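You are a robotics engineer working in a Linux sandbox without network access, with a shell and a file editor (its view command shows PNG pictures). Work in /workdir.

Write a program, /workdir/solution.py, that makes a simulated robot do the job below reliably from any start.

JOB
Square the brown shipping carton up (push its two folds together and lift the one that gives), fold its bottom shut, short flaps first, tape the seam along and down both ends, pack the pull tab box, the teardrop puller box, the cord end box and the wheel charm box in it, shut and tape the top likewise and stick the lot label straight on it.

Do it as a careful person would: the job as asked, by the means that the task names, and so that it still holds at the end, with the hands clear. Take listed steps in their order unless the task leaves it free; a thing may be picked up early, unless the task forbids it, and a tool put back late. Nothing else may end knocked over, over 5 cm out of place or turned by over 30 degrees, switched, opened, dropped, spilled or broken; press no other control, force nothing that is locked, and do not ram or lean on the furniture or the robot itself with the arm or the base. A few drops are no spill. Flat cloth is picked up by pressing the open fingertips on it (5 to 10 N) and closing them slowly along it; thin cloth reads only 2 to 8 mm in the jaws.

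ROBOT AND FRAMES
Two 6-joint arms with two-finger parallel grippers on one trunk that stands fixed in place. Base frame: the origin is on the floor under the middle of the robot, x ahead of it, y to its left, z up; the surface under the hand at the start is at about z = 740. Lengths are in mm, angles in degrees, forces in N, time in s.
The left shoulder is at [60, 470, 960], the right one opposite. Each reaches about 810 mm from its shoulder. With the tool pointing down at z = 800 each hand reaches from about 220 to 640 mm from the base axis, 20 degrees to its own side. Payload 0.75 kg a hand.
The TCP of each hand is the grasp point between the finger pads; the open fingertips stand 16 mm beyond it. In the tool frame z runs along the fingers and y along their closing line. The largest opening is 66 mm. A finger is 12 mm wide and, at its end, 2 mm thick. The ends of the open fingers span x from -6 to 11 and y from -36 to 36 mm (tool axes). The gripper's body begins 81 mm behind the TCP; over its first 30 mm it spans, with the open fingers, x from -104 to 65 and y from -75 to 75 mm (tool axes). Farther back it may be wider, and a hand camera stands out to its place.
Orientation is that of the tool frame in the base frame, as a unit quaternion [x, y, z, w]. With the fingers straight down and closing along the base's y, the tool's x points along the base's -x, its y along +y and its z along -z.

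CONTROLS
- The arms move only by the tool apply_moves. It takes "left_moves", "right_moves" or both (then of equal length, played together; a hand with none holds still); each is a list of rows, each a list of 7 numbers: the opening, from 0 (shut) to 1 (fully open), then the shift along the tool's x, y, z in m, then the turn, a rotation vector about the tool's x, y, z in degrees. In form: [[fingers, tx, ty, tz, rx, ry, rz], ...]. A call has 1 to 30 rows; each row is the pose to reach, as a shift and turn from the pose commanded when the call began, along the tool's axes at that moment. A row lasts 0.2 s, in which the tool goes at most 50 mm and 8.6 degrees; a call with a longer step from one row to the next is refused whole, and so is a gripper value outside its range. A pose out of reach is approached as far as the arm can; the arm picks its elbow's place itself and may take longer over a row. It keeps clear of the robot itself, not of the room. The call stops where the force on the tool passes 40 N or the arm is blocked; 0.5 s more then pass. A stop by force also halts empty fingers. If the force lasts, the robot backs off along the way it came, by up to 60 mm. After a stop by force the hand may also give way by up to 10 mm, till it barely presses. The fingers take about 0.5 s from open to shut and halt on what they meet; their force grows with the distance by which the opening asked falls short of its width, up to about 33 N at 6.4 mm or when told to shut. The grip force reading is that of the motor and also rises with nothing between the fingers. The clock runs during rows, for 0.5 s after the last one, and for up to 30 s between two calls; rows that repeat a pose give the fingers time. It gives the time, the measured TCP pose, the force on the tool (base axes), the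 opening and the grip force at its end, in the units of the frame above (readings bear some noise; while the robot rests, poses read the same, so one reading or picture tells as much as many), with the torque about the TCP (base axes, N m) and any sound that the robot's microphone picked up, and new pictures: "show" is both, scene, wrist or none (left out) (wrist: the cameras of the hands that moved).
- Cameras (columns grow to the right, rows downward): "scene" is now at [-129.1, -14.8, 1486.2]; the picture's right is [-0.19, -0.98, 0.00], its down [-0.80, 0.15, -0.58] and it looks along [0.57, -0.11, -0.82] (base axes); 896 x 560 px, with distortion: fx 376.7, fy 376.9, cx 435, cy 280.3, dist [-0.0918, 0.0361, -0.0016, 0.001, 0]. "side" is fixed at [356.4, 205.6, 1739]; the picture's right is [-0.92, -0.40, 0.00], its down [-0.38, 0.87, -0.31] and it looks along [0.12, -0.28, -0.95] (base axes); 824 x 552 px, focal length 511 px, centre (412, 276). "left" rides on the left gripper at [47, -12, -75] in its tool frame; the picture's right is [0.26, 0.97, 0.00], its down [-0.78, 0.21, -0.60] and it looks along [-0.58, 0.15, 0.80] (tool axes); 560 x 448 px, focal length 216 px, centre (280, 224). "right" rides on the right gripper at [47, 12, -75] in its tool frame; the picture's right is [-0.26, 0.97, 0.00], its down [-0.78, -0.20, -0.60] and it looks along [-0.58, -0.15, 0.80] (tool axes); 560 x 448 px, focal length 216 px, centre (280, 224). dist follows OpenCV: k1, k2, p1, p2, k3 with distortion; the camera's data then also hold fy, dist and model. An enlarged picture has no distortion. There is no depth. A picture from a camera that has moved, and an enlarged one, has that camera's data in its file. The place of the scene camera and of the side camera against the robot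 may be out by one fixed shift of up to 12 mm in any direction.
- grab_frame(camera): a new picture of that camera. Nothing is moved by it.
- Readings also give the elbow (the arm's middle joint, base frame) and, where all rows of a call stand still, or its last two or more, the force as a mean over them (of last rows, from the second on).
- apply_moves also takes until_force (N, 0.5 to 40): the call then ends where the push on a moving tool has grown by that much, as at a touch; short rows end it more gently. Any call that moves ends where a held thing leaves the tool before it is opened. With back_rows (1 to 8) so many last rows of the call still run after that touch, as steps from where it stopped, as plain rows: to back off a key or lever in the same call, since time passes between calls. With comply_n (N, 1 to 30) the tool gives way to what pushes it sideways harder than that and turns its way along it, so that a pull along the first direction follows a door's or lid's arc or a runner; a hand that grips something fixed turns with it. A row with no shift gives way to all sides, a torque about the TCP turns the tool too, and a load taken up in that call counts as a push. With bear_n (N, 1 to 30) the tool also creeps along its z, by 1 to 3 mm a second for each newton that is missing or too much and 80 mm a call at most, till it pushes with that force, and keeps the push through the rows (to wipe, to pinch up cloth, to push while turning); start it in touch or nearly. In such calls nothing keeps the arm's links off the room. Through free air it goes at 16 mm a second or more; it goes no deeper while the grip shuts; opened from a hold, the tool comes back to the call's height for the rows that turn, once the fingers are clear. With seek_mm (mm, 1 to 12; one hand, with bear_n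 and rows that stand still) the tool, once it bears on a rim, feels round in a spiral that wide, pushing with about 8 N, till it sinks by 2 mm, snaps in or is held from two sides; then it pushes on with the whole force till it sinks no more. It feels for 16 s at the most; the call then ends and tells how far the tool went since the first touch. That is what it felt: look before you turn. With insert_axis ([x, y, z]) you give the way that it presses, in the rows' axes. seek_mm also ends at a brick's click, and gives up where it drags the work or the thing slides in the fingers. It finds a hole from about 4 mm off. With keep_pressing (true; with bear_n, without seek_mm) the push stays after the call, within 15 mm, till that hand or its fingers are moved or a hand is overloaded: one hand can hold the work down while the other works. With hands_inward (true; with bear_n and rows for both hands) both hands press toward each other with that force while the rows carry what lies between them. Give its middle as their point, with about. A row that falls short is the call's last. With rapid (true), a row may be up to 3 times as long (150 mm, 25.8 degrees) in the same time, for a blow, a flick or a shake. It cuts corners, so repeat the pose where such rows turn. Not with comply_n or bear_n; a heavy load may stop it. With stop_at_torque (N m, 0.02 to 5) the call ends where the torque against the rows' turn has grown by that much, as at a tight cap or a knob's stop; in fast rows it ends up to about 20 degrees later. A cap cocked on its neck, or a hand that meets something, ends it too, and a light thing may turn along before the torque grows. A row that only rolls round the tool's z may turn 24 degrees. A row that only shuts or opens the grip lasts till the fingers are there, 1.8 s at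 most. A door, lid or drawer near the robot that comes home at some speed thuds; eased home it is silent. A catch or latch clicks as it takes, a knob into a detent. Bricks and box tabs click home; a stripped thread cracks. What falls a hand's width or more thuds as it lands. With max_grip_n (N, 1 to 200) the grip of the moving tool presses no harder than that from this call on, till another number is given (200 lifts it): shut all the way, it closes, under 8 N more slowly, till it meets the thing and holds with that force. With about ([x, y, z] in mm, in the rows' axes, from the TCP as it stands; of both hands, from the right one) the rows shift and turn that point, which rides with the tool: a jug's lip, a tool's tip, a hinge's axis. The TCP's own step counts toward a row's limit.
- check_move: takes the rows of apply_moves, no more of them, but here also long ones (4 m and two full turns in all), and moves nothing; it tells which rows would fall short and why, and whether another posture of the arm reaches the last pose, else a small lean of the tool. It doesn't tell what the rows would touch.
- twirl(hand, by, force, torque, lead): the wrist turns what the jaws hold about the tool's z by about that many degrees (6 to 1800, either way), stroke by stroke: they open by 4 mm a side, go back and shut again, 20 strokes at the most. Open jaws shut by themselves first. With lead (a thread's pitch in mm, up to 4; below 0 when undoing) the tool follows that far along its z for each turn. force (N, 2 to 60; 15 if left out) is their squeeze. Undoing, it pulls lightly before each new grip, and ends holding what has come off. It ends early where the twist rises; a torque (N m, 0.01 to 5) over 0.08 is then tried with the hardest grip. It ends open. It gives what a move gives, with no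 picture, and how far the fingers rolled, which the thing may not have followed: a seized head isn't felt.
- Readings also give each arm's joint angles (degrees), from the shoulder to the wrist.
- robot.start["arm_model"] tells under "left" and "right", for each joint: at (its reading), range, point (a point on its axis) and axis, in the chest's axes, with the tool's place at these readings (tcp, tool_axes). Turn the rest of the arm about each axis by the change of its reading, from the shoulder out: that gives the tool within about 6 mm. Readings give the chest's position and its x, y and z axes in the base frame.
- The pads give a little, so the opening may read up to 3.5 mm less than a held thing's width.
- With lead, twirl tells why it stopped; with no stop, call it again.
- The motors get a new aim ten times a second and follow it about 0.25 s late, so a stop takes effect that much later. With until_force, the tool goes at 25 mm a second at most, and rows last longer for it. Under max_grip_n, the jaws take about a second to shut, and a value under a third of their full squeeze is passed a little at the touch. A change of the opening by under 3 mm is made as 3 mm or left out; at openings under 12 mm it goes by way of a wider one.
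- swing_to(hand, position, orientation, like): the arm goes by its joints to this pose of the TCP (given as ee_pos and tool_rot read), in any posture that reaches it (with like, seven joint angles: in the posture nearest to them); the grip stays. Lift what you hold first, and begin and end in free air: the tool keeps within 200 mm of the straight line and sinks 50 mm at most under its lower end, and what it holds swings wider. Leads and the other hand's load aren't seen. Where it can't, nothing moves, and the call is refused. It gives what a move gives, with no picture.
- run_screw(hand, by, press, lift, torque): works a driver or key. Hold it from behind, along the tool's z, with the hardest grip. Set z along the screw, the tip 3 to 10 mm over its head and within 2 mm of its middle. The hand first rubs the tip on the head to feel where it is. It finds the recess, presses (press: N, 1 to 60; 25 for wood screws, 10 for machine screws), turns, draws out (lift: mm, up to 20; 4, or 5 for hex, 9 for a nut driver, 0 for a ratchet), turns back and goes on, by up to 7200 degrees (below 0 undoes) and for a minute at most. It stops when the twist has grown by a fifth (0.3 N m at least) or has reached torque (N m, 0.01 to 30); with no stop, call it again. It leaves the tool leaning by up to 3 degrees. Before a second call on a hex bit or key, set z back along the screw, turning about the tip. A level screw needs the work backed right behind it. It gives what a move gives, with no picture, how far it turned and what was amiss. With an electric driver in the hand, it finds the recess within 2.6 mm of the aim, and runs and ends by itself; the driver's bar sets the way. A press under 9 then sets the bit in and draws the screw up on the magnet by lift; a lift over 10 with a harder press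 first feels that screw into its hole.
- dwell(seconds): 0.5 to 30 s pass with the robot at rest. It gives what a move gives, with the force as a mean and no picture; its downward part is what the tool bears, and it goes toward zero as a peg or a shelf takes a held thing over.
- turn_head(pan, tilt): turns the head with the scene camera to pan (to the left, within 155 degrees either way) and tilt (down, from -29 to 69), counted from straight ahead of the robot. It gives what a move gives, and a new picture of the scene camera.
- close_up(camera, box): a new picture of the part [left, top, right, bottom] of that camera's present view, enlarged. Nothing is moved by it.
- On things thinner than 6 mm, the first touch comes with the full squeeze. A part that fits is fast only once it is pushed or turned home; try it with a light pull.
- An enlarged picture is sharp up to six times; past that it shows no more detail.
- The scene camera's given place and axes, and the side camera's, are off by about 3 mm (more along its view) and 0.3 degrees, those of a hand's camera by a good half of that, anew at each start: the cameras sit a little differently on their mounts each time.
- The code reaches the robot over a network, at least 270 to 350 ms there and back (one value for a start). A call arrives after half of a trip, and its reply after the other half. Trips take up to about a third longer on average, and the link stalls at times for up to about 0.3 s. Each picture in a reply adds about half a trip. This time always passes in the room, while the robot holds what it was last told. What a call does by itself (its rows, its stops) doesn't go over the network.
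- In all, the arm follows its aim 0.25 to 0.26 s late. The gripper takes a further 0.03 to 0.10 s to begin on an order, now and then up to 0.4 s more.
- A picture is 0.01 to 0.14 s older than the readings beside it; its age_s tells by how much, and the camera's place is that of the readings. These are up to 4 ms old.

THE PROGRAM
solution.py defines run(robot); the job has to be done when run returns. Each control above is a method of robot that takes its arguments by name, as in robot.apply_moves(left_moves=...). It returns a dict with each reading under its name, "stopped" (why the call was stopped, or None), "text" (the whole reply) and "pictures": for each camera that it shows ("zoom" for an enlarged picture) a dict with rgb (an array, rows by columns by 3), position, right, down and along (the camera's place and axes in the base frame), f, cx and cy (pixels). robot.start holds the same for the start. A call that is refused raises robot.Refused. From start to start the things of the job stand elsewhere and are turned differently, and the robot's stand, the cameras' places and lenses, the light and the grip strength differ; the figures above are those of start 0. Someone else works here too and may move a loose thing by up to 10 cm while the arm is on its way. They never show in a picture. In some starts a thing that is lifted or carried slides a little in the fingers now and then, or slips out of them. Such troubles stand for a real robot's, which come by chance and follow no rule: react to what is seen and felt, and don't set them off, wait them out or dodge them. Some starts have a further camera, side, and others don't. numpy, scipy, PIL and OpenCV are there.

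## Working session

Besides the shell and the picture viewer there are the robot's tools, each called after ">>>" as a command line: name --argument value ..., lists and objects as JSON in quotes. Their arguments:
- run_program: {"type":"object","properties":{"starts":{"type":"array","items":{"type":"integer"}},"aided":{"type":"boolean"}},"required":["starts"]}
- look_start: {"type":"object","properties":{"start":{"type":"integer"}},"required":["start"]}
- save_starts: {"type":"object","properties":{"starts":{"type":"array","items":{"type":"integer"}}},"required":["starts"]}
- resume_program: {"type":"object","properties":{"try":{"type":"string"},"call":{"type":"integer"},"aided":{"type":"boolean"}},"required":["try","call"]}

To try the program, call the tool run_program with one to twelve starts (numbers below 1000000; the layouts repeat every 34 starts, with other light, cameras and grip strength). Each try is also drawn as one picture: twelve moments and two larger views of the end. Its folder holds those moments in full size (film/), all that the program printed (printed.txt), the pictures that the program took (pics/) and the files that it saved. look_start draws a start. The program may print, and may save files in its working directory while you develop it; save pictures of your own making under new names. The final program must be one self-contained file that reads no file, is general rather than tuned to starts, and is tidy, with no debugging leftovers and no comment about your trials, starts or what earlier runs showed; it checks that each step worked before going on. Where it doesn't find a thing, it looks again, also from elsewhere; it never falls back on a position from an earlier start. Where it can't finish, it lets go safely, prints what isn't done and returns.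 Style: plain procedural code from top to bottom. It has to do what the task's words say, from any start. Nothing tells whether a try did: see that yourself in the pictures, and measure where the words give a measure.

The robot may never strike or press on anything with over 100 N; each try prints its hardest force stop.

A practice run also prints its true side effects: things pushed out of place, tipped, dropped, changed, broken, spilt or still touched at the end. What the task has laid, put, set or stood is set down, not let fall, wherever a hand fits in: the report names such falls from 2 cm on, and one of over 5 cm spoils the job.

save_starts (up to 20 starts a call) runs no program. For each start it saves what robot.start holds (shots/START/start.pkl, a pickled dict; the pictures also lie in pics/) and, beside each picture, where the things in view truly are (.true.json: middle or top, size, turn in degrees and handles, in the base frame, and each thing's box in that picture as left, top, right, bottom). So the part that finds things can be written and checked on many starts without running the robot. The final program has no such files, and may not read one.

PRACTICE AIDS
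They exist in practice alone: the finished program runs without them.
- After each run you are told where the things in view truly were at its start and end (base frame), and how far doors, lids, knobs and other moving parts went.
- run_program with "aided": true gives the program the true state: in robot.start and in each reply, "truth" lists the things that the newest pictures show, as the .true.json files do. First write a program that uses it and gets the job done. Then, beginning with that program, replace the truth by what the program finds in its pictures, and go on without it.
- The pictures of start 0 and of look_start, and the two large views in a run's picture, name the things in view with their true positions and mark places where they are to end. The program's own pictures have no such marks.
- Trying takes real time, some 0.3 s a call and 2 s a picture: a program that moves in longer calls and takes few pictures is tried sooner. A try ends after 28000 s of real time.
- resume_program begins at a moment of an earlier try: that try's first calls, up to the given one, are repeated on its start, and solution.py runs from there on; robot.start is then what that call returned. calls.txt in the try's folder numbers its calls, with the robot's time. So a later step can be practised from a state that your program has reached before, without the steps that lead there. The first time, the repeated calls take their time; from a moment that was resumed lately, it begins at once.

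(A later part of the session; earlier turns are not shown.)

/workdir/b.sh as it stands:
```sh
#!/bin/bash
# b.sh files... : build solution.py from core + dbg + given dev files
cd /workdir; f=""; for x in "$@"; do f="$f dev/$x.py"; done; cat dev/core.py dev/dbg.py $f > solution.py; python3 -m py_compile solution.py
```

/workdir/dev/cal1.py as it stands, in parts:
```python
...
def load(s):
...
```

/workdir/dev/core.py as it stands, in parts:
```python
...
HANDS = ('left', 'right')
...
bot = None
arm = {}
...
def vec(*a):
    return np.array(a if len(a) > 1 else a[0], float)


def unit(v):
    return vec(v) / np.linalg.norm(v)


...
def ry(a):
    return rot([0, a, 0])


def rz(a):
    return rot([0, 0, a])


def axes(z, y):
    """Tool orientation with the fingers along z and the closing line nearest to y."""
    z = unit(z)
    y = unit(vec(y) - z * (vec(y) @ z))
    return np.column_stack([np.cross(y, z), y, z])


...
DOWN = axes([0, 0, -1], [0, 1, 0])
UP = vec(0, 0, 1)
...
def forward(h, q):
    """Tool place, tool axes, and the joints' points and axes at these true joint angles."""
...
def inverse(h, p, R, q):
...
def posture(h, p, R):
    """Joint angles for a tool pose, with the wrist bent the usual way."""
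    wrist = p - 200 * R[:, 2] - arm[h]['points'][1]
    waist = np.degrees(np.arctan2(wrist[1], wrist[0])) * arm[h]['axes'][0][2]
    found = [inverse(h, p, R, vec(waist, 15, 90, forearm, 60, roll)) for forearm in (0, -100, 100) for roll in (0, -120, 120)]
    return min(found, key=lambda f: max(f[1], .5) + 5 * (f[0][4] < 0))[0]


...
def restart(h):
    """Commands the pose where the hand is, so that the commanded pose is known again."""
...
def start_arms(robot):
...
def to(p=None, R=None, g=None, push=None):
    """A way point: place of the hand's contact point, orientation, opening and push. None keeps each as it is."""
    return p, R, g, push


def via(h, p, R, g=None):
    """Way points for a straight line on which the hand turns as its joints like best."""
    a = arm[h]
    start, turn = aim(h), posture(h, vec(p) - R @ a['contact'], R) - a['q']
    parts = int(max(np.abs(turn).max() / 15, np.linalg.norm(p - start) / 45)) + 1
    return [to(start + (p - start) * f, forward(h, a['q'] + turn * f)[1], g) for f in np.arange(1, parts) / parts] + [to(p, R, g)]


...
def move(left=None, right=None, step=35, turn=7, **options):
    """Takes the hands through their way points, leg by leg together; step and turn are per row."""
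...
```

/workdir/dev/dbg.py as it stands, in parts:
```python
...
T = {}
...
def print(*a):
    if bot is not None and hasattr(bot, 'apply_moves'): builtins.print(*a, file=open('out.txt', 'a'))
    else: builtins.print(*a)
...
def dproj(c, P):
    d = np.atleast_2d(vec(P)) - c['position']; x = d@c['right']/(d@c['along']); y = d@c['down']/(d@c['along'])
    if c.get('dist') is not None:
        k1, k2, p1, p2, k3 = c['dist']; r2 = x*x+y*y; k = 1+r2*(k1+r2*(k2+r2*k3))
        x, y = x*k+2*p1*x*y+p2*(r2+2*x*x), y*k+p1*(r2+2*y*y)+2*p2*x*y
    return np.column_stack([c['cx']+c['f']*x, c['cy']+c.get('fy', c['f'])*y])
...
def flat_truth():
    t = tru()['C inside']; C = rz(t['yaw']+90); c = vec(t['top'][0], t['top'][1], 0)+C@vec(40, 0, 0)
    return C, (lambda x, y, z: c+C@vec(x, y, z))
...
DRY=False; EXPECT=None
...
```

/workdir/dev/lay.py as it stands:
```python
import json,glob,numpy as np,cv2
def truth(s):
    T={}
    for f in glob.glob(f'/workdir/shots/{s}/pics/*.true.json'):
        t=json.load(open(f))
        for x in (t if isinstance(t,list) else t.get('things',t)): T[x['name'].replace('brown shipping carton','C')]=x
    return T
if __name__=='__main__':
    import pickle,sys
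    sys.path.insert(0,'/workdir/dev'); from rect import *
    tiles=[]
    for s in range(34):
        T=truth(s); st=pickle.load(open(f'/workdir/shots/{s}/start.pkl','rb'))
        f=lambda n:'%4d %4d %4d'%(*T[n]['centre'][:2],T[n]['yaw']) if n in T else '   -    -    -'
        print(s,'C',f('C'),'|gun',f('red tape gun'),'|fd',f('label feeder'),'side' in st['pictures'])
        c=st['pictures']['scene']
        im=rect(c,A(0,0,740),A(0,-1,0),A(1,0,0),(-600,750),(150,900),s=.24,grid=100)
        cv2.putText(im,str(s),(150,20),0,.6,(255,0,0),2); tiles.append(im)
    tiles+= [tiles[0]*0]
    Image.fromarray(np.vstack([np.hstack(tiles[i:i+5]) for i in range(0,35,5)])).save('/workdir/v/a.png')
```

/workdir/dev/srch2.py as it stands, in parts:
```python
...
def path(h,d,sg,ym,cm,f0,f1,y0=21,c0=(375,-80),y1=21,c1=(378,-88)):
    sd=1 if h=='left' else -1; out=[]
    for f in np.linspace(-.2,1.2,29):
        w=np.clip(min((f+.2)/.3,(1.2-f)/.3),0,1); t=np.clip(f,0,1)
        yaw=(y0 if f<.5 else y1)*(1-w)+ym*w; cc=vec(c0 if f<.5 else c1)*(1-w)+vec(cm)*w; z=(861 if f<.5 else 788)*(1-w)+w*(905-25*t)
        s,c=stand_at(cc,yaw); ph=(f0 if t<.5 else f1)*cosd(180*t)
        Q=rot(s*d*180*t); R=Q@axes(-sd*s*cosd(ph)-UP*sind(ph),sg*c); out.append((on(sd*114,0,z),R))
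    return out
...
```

View /workdir/v/a.png

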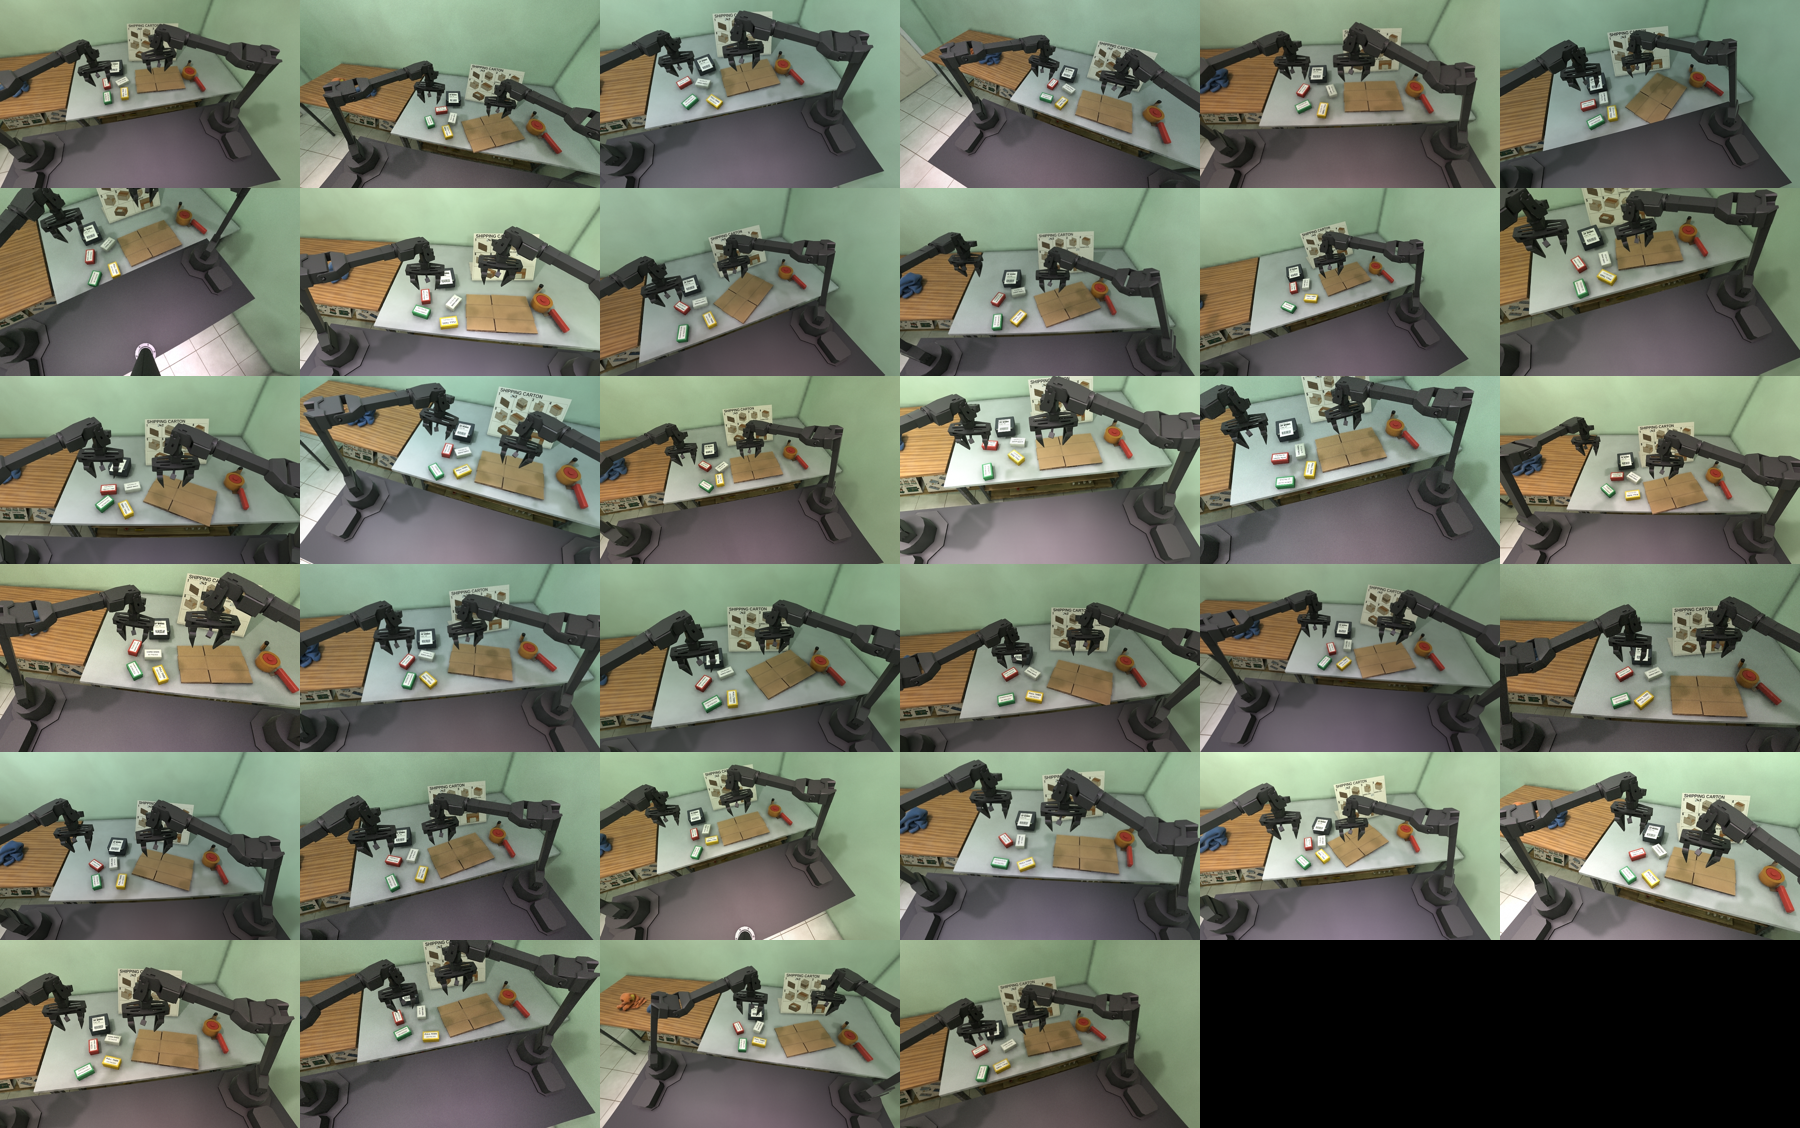

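```bash
cd /workdir && cat dev/ol.py; cat > dev/srch3.py <<'E'
exec(open('/workdir/dev/core.py').read())
import pickle,sys
sys.path.insert(0,'/workdir/dev')
from lay import truth
np.set_printoptions(precision=1,suppress=True,linewidth=200)
class F: pass
cs=[]
for s in range(34):
    st=pickle.load(open(f'/workdir/shots/{s}/start.pkl','rb')); c=st['pictures']['scene']
    t=truth(s)['C inside']; C=rz(t['yaw']+90); o=vec(t['top'][0],t['top'][1],745)+C@vec(40,0,0); cs.append(o+C@vec(0,-75,0))
    if s%3==0: print(s,vec(c['position']),round(c['f']),st['head pan, tilt'],vec(st['left_ee_pos']),vec(st['right_ee_pos']),vec(st['chest position']),o,t['yaw']+90)
print([k for k in st]); print({k:v for k,v in c.items() if k!='rgb'})
f=F(); f.start=st; start_arms(f); cs=vec(cs); print(cs.min(0),cs.max(0))
ext=[cs[cs[:,0].argmin()],cs[cs[:,0].argmax()],cs[cs[:,1].argmin()],cs[cs[:,1].argmax()]]
def view(p,target,roll):
    d=unit(target-p); return axes(d,[0,1,0] if 0 else np.cross(UP,unit([p[0]-60,p[1]-470*SG,0])))@rz(roll)@ry(22)
rng=np.random.default_rng(0)
for h,SG in (('left',1),('right',-1)):
    c=[]
    while len(c)<60:
        p=vec(round(rng.uniform(260,460),-1),round(rng.uniform(20,200) if SG>0 else rng.uniform(-480,-240),-1),round(rng.uniform(910,1040),-1)); roll=round(rng.uniform(-180,180),-1)
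        ok=True; Q=[]
        for t in ext:
            R=view(p,t,roll); q,m=inverse(h,p,R,posture(h,p,R)); lo,hi=arm[h]['range']; Q.append(q)
            low=min((p+R@vec(x,y,z))[2] for x,y,z in [(-112,0,-95),(65,0,-73),(0,75,-81),(0,-75,-81)])
            if m>.5 or q[2]<50 or q[4]<22 or min((q-lo).min(),(hi-q).min())<12 or low<880 or abs(q[5])>140 or abs(q[3])>130 or (p-200*R[:,2])[0]<150: ok=False;break
        if ok: c.append((p,roll,np.mean(Q,0),view(p,cs.mean(0),roll)))
    def J(q):
        p,R,pts,l=forward(h,q); return p,R,np.vstack([np.cross(l,p-pts).T*np.pi/180,l.T])
    def info(x):
        p,R,j=J(x[2]); d=cs.mean(0)-p; D=np.linalg.norm(d)/300
        K=lambda v:np.cross(np.eye(3),v)
        A=np.hstack([j,np.block([[R,np.zeros((3,3))],[np.zeros((3,3)),R]])])
        A[:3]+=-K(d)@A[3:]*np.pi/180*-1*-1
        A=np.hstack([A,-np.eye(6)[:,[0,1,5]]])
        A=A/np.r_[[.7*D]*3,[.25*D]*3][:,None]; return A.T@A
    I=[info(x) for x in c]; P=np.diag(1/np.r_[[3]*6,[1.7]*3,[.17]*3,7,7,.4]**2)
    sel=[]
    for k in range(7):
        i=max((i for i in range(60) if i not in sel),key=lambda i:np.linalg.slogdet(P+I[i])[1]); sel.append(i); P=P+I[i]
    print(h,np.round(np.sqrt(np.diag(np.linalg.inv(P))),2).tolist())
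    for i in sorted(sel,key=lambda i:c[i][2][3]+c[i][2][5]): print(c[i][0],c[i][1],c[i][2])
E
python3 dev/srch3.py
```

```text
import pickle,numpy as np,cv2,sys,json,glob
from PIL import Image
exec(open('/workdir/dev/core.py').read())
np.set_printoptions(precision=1,suppress=True,linewidth=200)
_s=open('/workdir/dev/dbg.py').read(); exec('def dproj'+_s.split('def dproj')[1].split('def dsave')[0])
def sheet(ims,cols,width=1400,name='/workdir/v/a.png'):
    h=max(i.shape[0] for i in ims); w=max(i.shape[1] for i in ims)
    ims=[np.pad(i,((0,h-i.shape[0]),(0,w-i.shape[1]),(0,0))) for i in ims]; ims+=[ims[0]*0]*(-len(ims)%cols)
    m=np.vstack([np.hstack(ims[i:i+cols]) for i in range(0,len(ims),cols)])
    Image.fromarray(m).resize((width,int(width*m.shape[0]/m.shape[1])),Image.LANCZOS).save(name)
0 [-129.1  -14.8 1486.2] 377 [-10.8, 54.7] [ 329.6  124.2 1003.3] [ 311.4 -165.6 1054.9] [  0.1   0.  960. ] [ 525.9 -170.8  745. ] -4.0
3 [-129.7   32.8 1492. ] 380 [23.0, 50.7] [ 341.5  241.3 1018.7] [ 335.  -108.3 1043.5] [  0.1   0.2 959.8] [470. -90. 745.] 0.0
6 [-151.5  -27.8 1470.3] 408 [-26.5, 67.5] [ 346.2   67.5 1022.8] [ 383.8 -286.8 1040.2] [ -0.2   0.  960. ] [ 370. -240.  745.] 0.0
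9 [-118.    -3.1 1499.3] 434 [-2.0, 45.8] [ 420.4  350.7 1023.8] [350.  -39.6 969. ] [  0.  -0. 960.] [414.  -77.6 745. ] 18.0
12 [-116.1   -0.8 1502.4] 497 [-0.5, 43.8] [ 315.5  158.7 1069.3] [ 273.3  -91.2 1063.2] [  0.2  -0.  960. ] [ 486.  -132.5  745. ] -26.0
15 [-129.1   -9.  1485.1] 484 [-6.6, 55.5] [ 355.4  219.3 1005. ] [ 276.6  -80.8 1069.6] [  0.    0.1 959.9] [ 509.  -138.3  745. ] 1.0
18 [-126.3   10.2 1488.5] 508 [7.2, 53.0] [334.5 112.3 986. ] [ 260.3 -125.8 1078.8] [ -0.1  -0.  960. ] [ 427.8 -207.8  745. ] 6.0
21 [-118.4  -12.1 1500. ] 450 [-7.8, 45.4] [ 344.7   71.  1001.3] [ 346.4 -233.4 1042. ] [  0.   -0.1 960.1] [ 433.3 -233.8  745. ] -28.0
24 [-116.3   -4.5 1502.2] 424 [-2.8, 44.0] [ 325.   262.9 1071.6] [ 282.   -61.3 1078.7] [  0.   -0.1 960. ] [477.8 -77.6 745. ] -23.0
27 [-125.2    4.4 1489.3] 461 [3.1, 52.5] [ 344.9  236.3 1069.6] [ 285.   -43.7 1075. ] [ -0.1  -0.  959.8] [ 412.8 -130.5  745. ] -5.0
30 [-121.9  -13.2 1494.9] 475 [-8.8, 48.7] [ 360.5  210.  1043.7] [ 276.9  -81.7 1077.1] [ -0.   -0.  959.9] [ 435.  -146.4  745. ] -18.0
33 [-124.1  -27.6 1496.6] 431 [-18.5, 47.5] [ 334.3  113.5 1013.4] [ 333.9 -112.7 1019. ] [ -0.1   0.  960. ] [ 497.9 -190.8  745. ] -4.0
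['stopped', 'text', 'time', 'left_ee_pos', 'left_tool_rot', 'left_wrist_force', 'left_torque', 'left_gripper_width', 'left_gripper_force', 'left_joint angles', 'left_elbow', 'right_ee_pos', 'right_tool_rot', 'right_wrist_force', 'right_torque', 'right_gripper_width', 'right_gripper_force', 'right_joint angles', 'right_elbow', 'chest position', 'chest axes', 'head pan, tilt', 'pictures', 'arm_model']
{'position': array([-124.1,  -27.6, 1496.6]), 'right': array([-0.3, -0.9,  0. ]), 'down': array([-0.7,  0.2, -0.7]), 'along': array([ 0.6, -0.2, -0.7]), 'f': 431.2, 'cx': 435.0, 'cy': 280.3, 'fy': 431.4, 'dist': array([-0.1,  0. , -0. ,  0. ,  0. ]), 'model': 'radial', 'age_s': 0.075}
[ 370.  -338.8  745. ] [ 530.4 -110.4  745. ]
left [0.33, 0.21, 0.25, 0.09, 0.08, 0.24, 0.77, 0.71, 1.28, 0.1, 0.1, 0.17, 3.99, 2.68, 0.32]
[440.  30. 940.] 50.0 [ 45.8  28.   81.6  18.   40.5 -72.3]
[380.  30. 940.] 30.0 [ 53.1  20.7  93.3   6.9  35.2 -40.2]
[280.  70. 990.] 20.0 [ 66.2   2.  109.5 -17.5  38.4  -0.3]
[340. 170. 910.] -50.0 [ 24.5  12.9 126.4  82.8  54.3 -62.6]
[460.  80. 930.] -40.0 [ 28.3  40.4  68.8  55.3  74.  -22.6]
[410. 100. 990.] -130.0 [ 27.5  19.4 107.3  92.4  59.3  31.6]
[ 450.   30. 1020.] -160.0 [36.  23.4 89.2 76.7 44.1 89.8]
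right [0.39, 0.13, 0.15, 0.05, 0.08, 0.24, 0.44, 0.37, 0.59, 0.08, 0.07, 0.17, 1.76, 2.68, 0.36]
[ 440. -340. 1010.] -110.0 [  23.    -0.9  104.9   -7.9   61.  -104.3]
[ 330. -300.  990.] -110.0 [ 54.8 -16.  134.  -55.4  55.3 -48.9]
[ 280. -480.  950.] -40.0 [-29.1 -29.4 145.5  34.3  62.3 -97. ]
[ 370. -260.  970.] -30.0 [ 44.7   9.5 100.1 -21.5  78.7  -9.8]
[ 400. -340.  920.] 60.0 [  4.6   8.9 115.7  38.4  64.9  12.7]
[ 410. -280.  930.] 90.0 [ 18.4   9.5 110.9  30.3  59.3  56.3]
[ 380. -360.  980.] 140.0 [ -1.9 -12.7 135.7  58.9  51.2  74.6]
```

```bash
cd /workdir && df -h . | tail -1; du -sh runs; cat runs/062_start29/d1.json; echo; cat runs/062_start29/d2.json; echo; cat > dev/c2.py <<'E'
import pickle
VIEWS={'left':[(280,70,990,20),(380,30,940,30),(440,30,940,50),(460,80,930,-40),(340,170,910,-50),(410,100,990,-130),(450,30,1020,-160)],
 'right':[(280,-480,950,-40),(440,-340,1010,-110),(330,-300,990,-110),(370,-260,970,-30),(400,-340,920,60),(410,-280,930,90),(380,-360,980,140)]}
PARK={'left':vec(240,520,1040),'right':vec(240,-520,1040)}
data=[]
def keep(tag,p,**k):
    p=dict(p); p['rgb']=cv2.imencode('.png',p['rgb'])[1]; data.append(dict(tag=tag,pic=p,**k))
def zoom(cam,c,P,margin):
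    uv=dproj({**c,'dist':None},P); H,W=c['rgb'].shape[:2]
    lo=np.clip(uv.min(0)-margin,0,[W-20,H-20]); hi=np.clip(uv.max(0)+margin,20,[W,H])
    return bot.close_up(camera=cam,box=[int(lo[0]),int(lo[1]),int(hi[0]),int(hi[1])])['pictures']['zoom']
def cube(c,r,z=(740,800)): return vec([[c[0]+a,c[1]+b,k] for a in(-r,r) for b in(-r,r) for k in z])
def run(robot):
    start_arms(robot)
    for h in HANDS: restart(h)
    move(*[via(h,PARK[h],DOWN,1) for h in HANDS])
    if DRY: C=np.eye(3); W=lambda x,y,z:vec(470+x,-100+y,z)
    else:
        sc=bot.turn_head(pan=-7,tilt=52)['pictures']['scene']; keep('scene',sc)
        C,W=flat_truth(); data.append(dict(tag='truth',truth=dict(T),start={k:v for k,v in robot.start.items() if k!='pictures'},mounts={h:{k:v for k,v in robot.start['pictures'][h].items() if k!='rgb'} for h in HANDS}))
        keep('table',zoom('scene',sc,[[170,-700,740],[170,560,740],[800,-700,820],[800,560,820]],0))
    K=vec([W(-122,110,745),W(122,110,745),W(122,-260,748),W(-122,-260,748)])
    if not DRY:
        keep('flat',zoom('scene',sc,K,25))
        for n,r in (('red tape gun',170),('lot label',100),('pull tab box',80),('teardrop puller box',80),('cord end box',80),('wheel charm box',80)):
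            if n in T: keep(n,zoom('scene',sc,cube(T[n]['centre'],r),0))
    for i in range(7):
        ways=[]
        for h in HANDS:
            *p,roll=VIEWS[h][i]; p=vec(p); ways.append(via(h,p,axes(K.mean(0)-p,np.cross(UP,p-arm[h]['points'][1]))@rz(roll)@ry(22))+[to()])
        move(*ways)
        for h in HANDS:
            if DRY: continue
            a=arm[h]; m=robot.start['pictures'][h]; R0=Rotation.from_quat(robot.start[h+'_tool_rot']).as_matrix(); Q=a['read'][1]@R0.T
            c={**m,'position':a['read'][0]+Q@(m['position']-robot.start[h+'_ee_pos']),**{k:Q@m[k] for k in('right','down','along')}}
            P=K[(K-c['position'])@c['along']>30]
            keep(h,zoom(h,c,P,45),q=a['angles'],at=a['at'],facing=a['facing'])
    move(*[via(h,PARK[h],DOWN,1) for h in HANDS])
    if not DRY: pickle.dump(data,open('cal.pkl','wb'))
E
./b.sh c2 && python3 dev/dry.py
```

```text
/dev/vda        252G  3.7G   78G   5% /
2.0G	runs
{"position": [-122.1, 26.1, 1499.0], "right": [0.2942, -0.9557, 0.0], "down": [-0.6873, -0.2116, -0.6949], "along": [0.6641, 0.2045, -0.7191], "f": 4854.2, "cx": -1754.7, "cy": 515.3, "age_s": 0.047}
{"position": [354.0, 43.3, 949.1], "right": [0.395, -0.2636, 0.88], "down": [-0.8848, 0.1483, 0.4417], "along": [-0.2469, -0.9532, -0.1747], "f": 328.9, "cx": 237.4, "cy": 286.4, "age_s": 0.049}
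dry done
```

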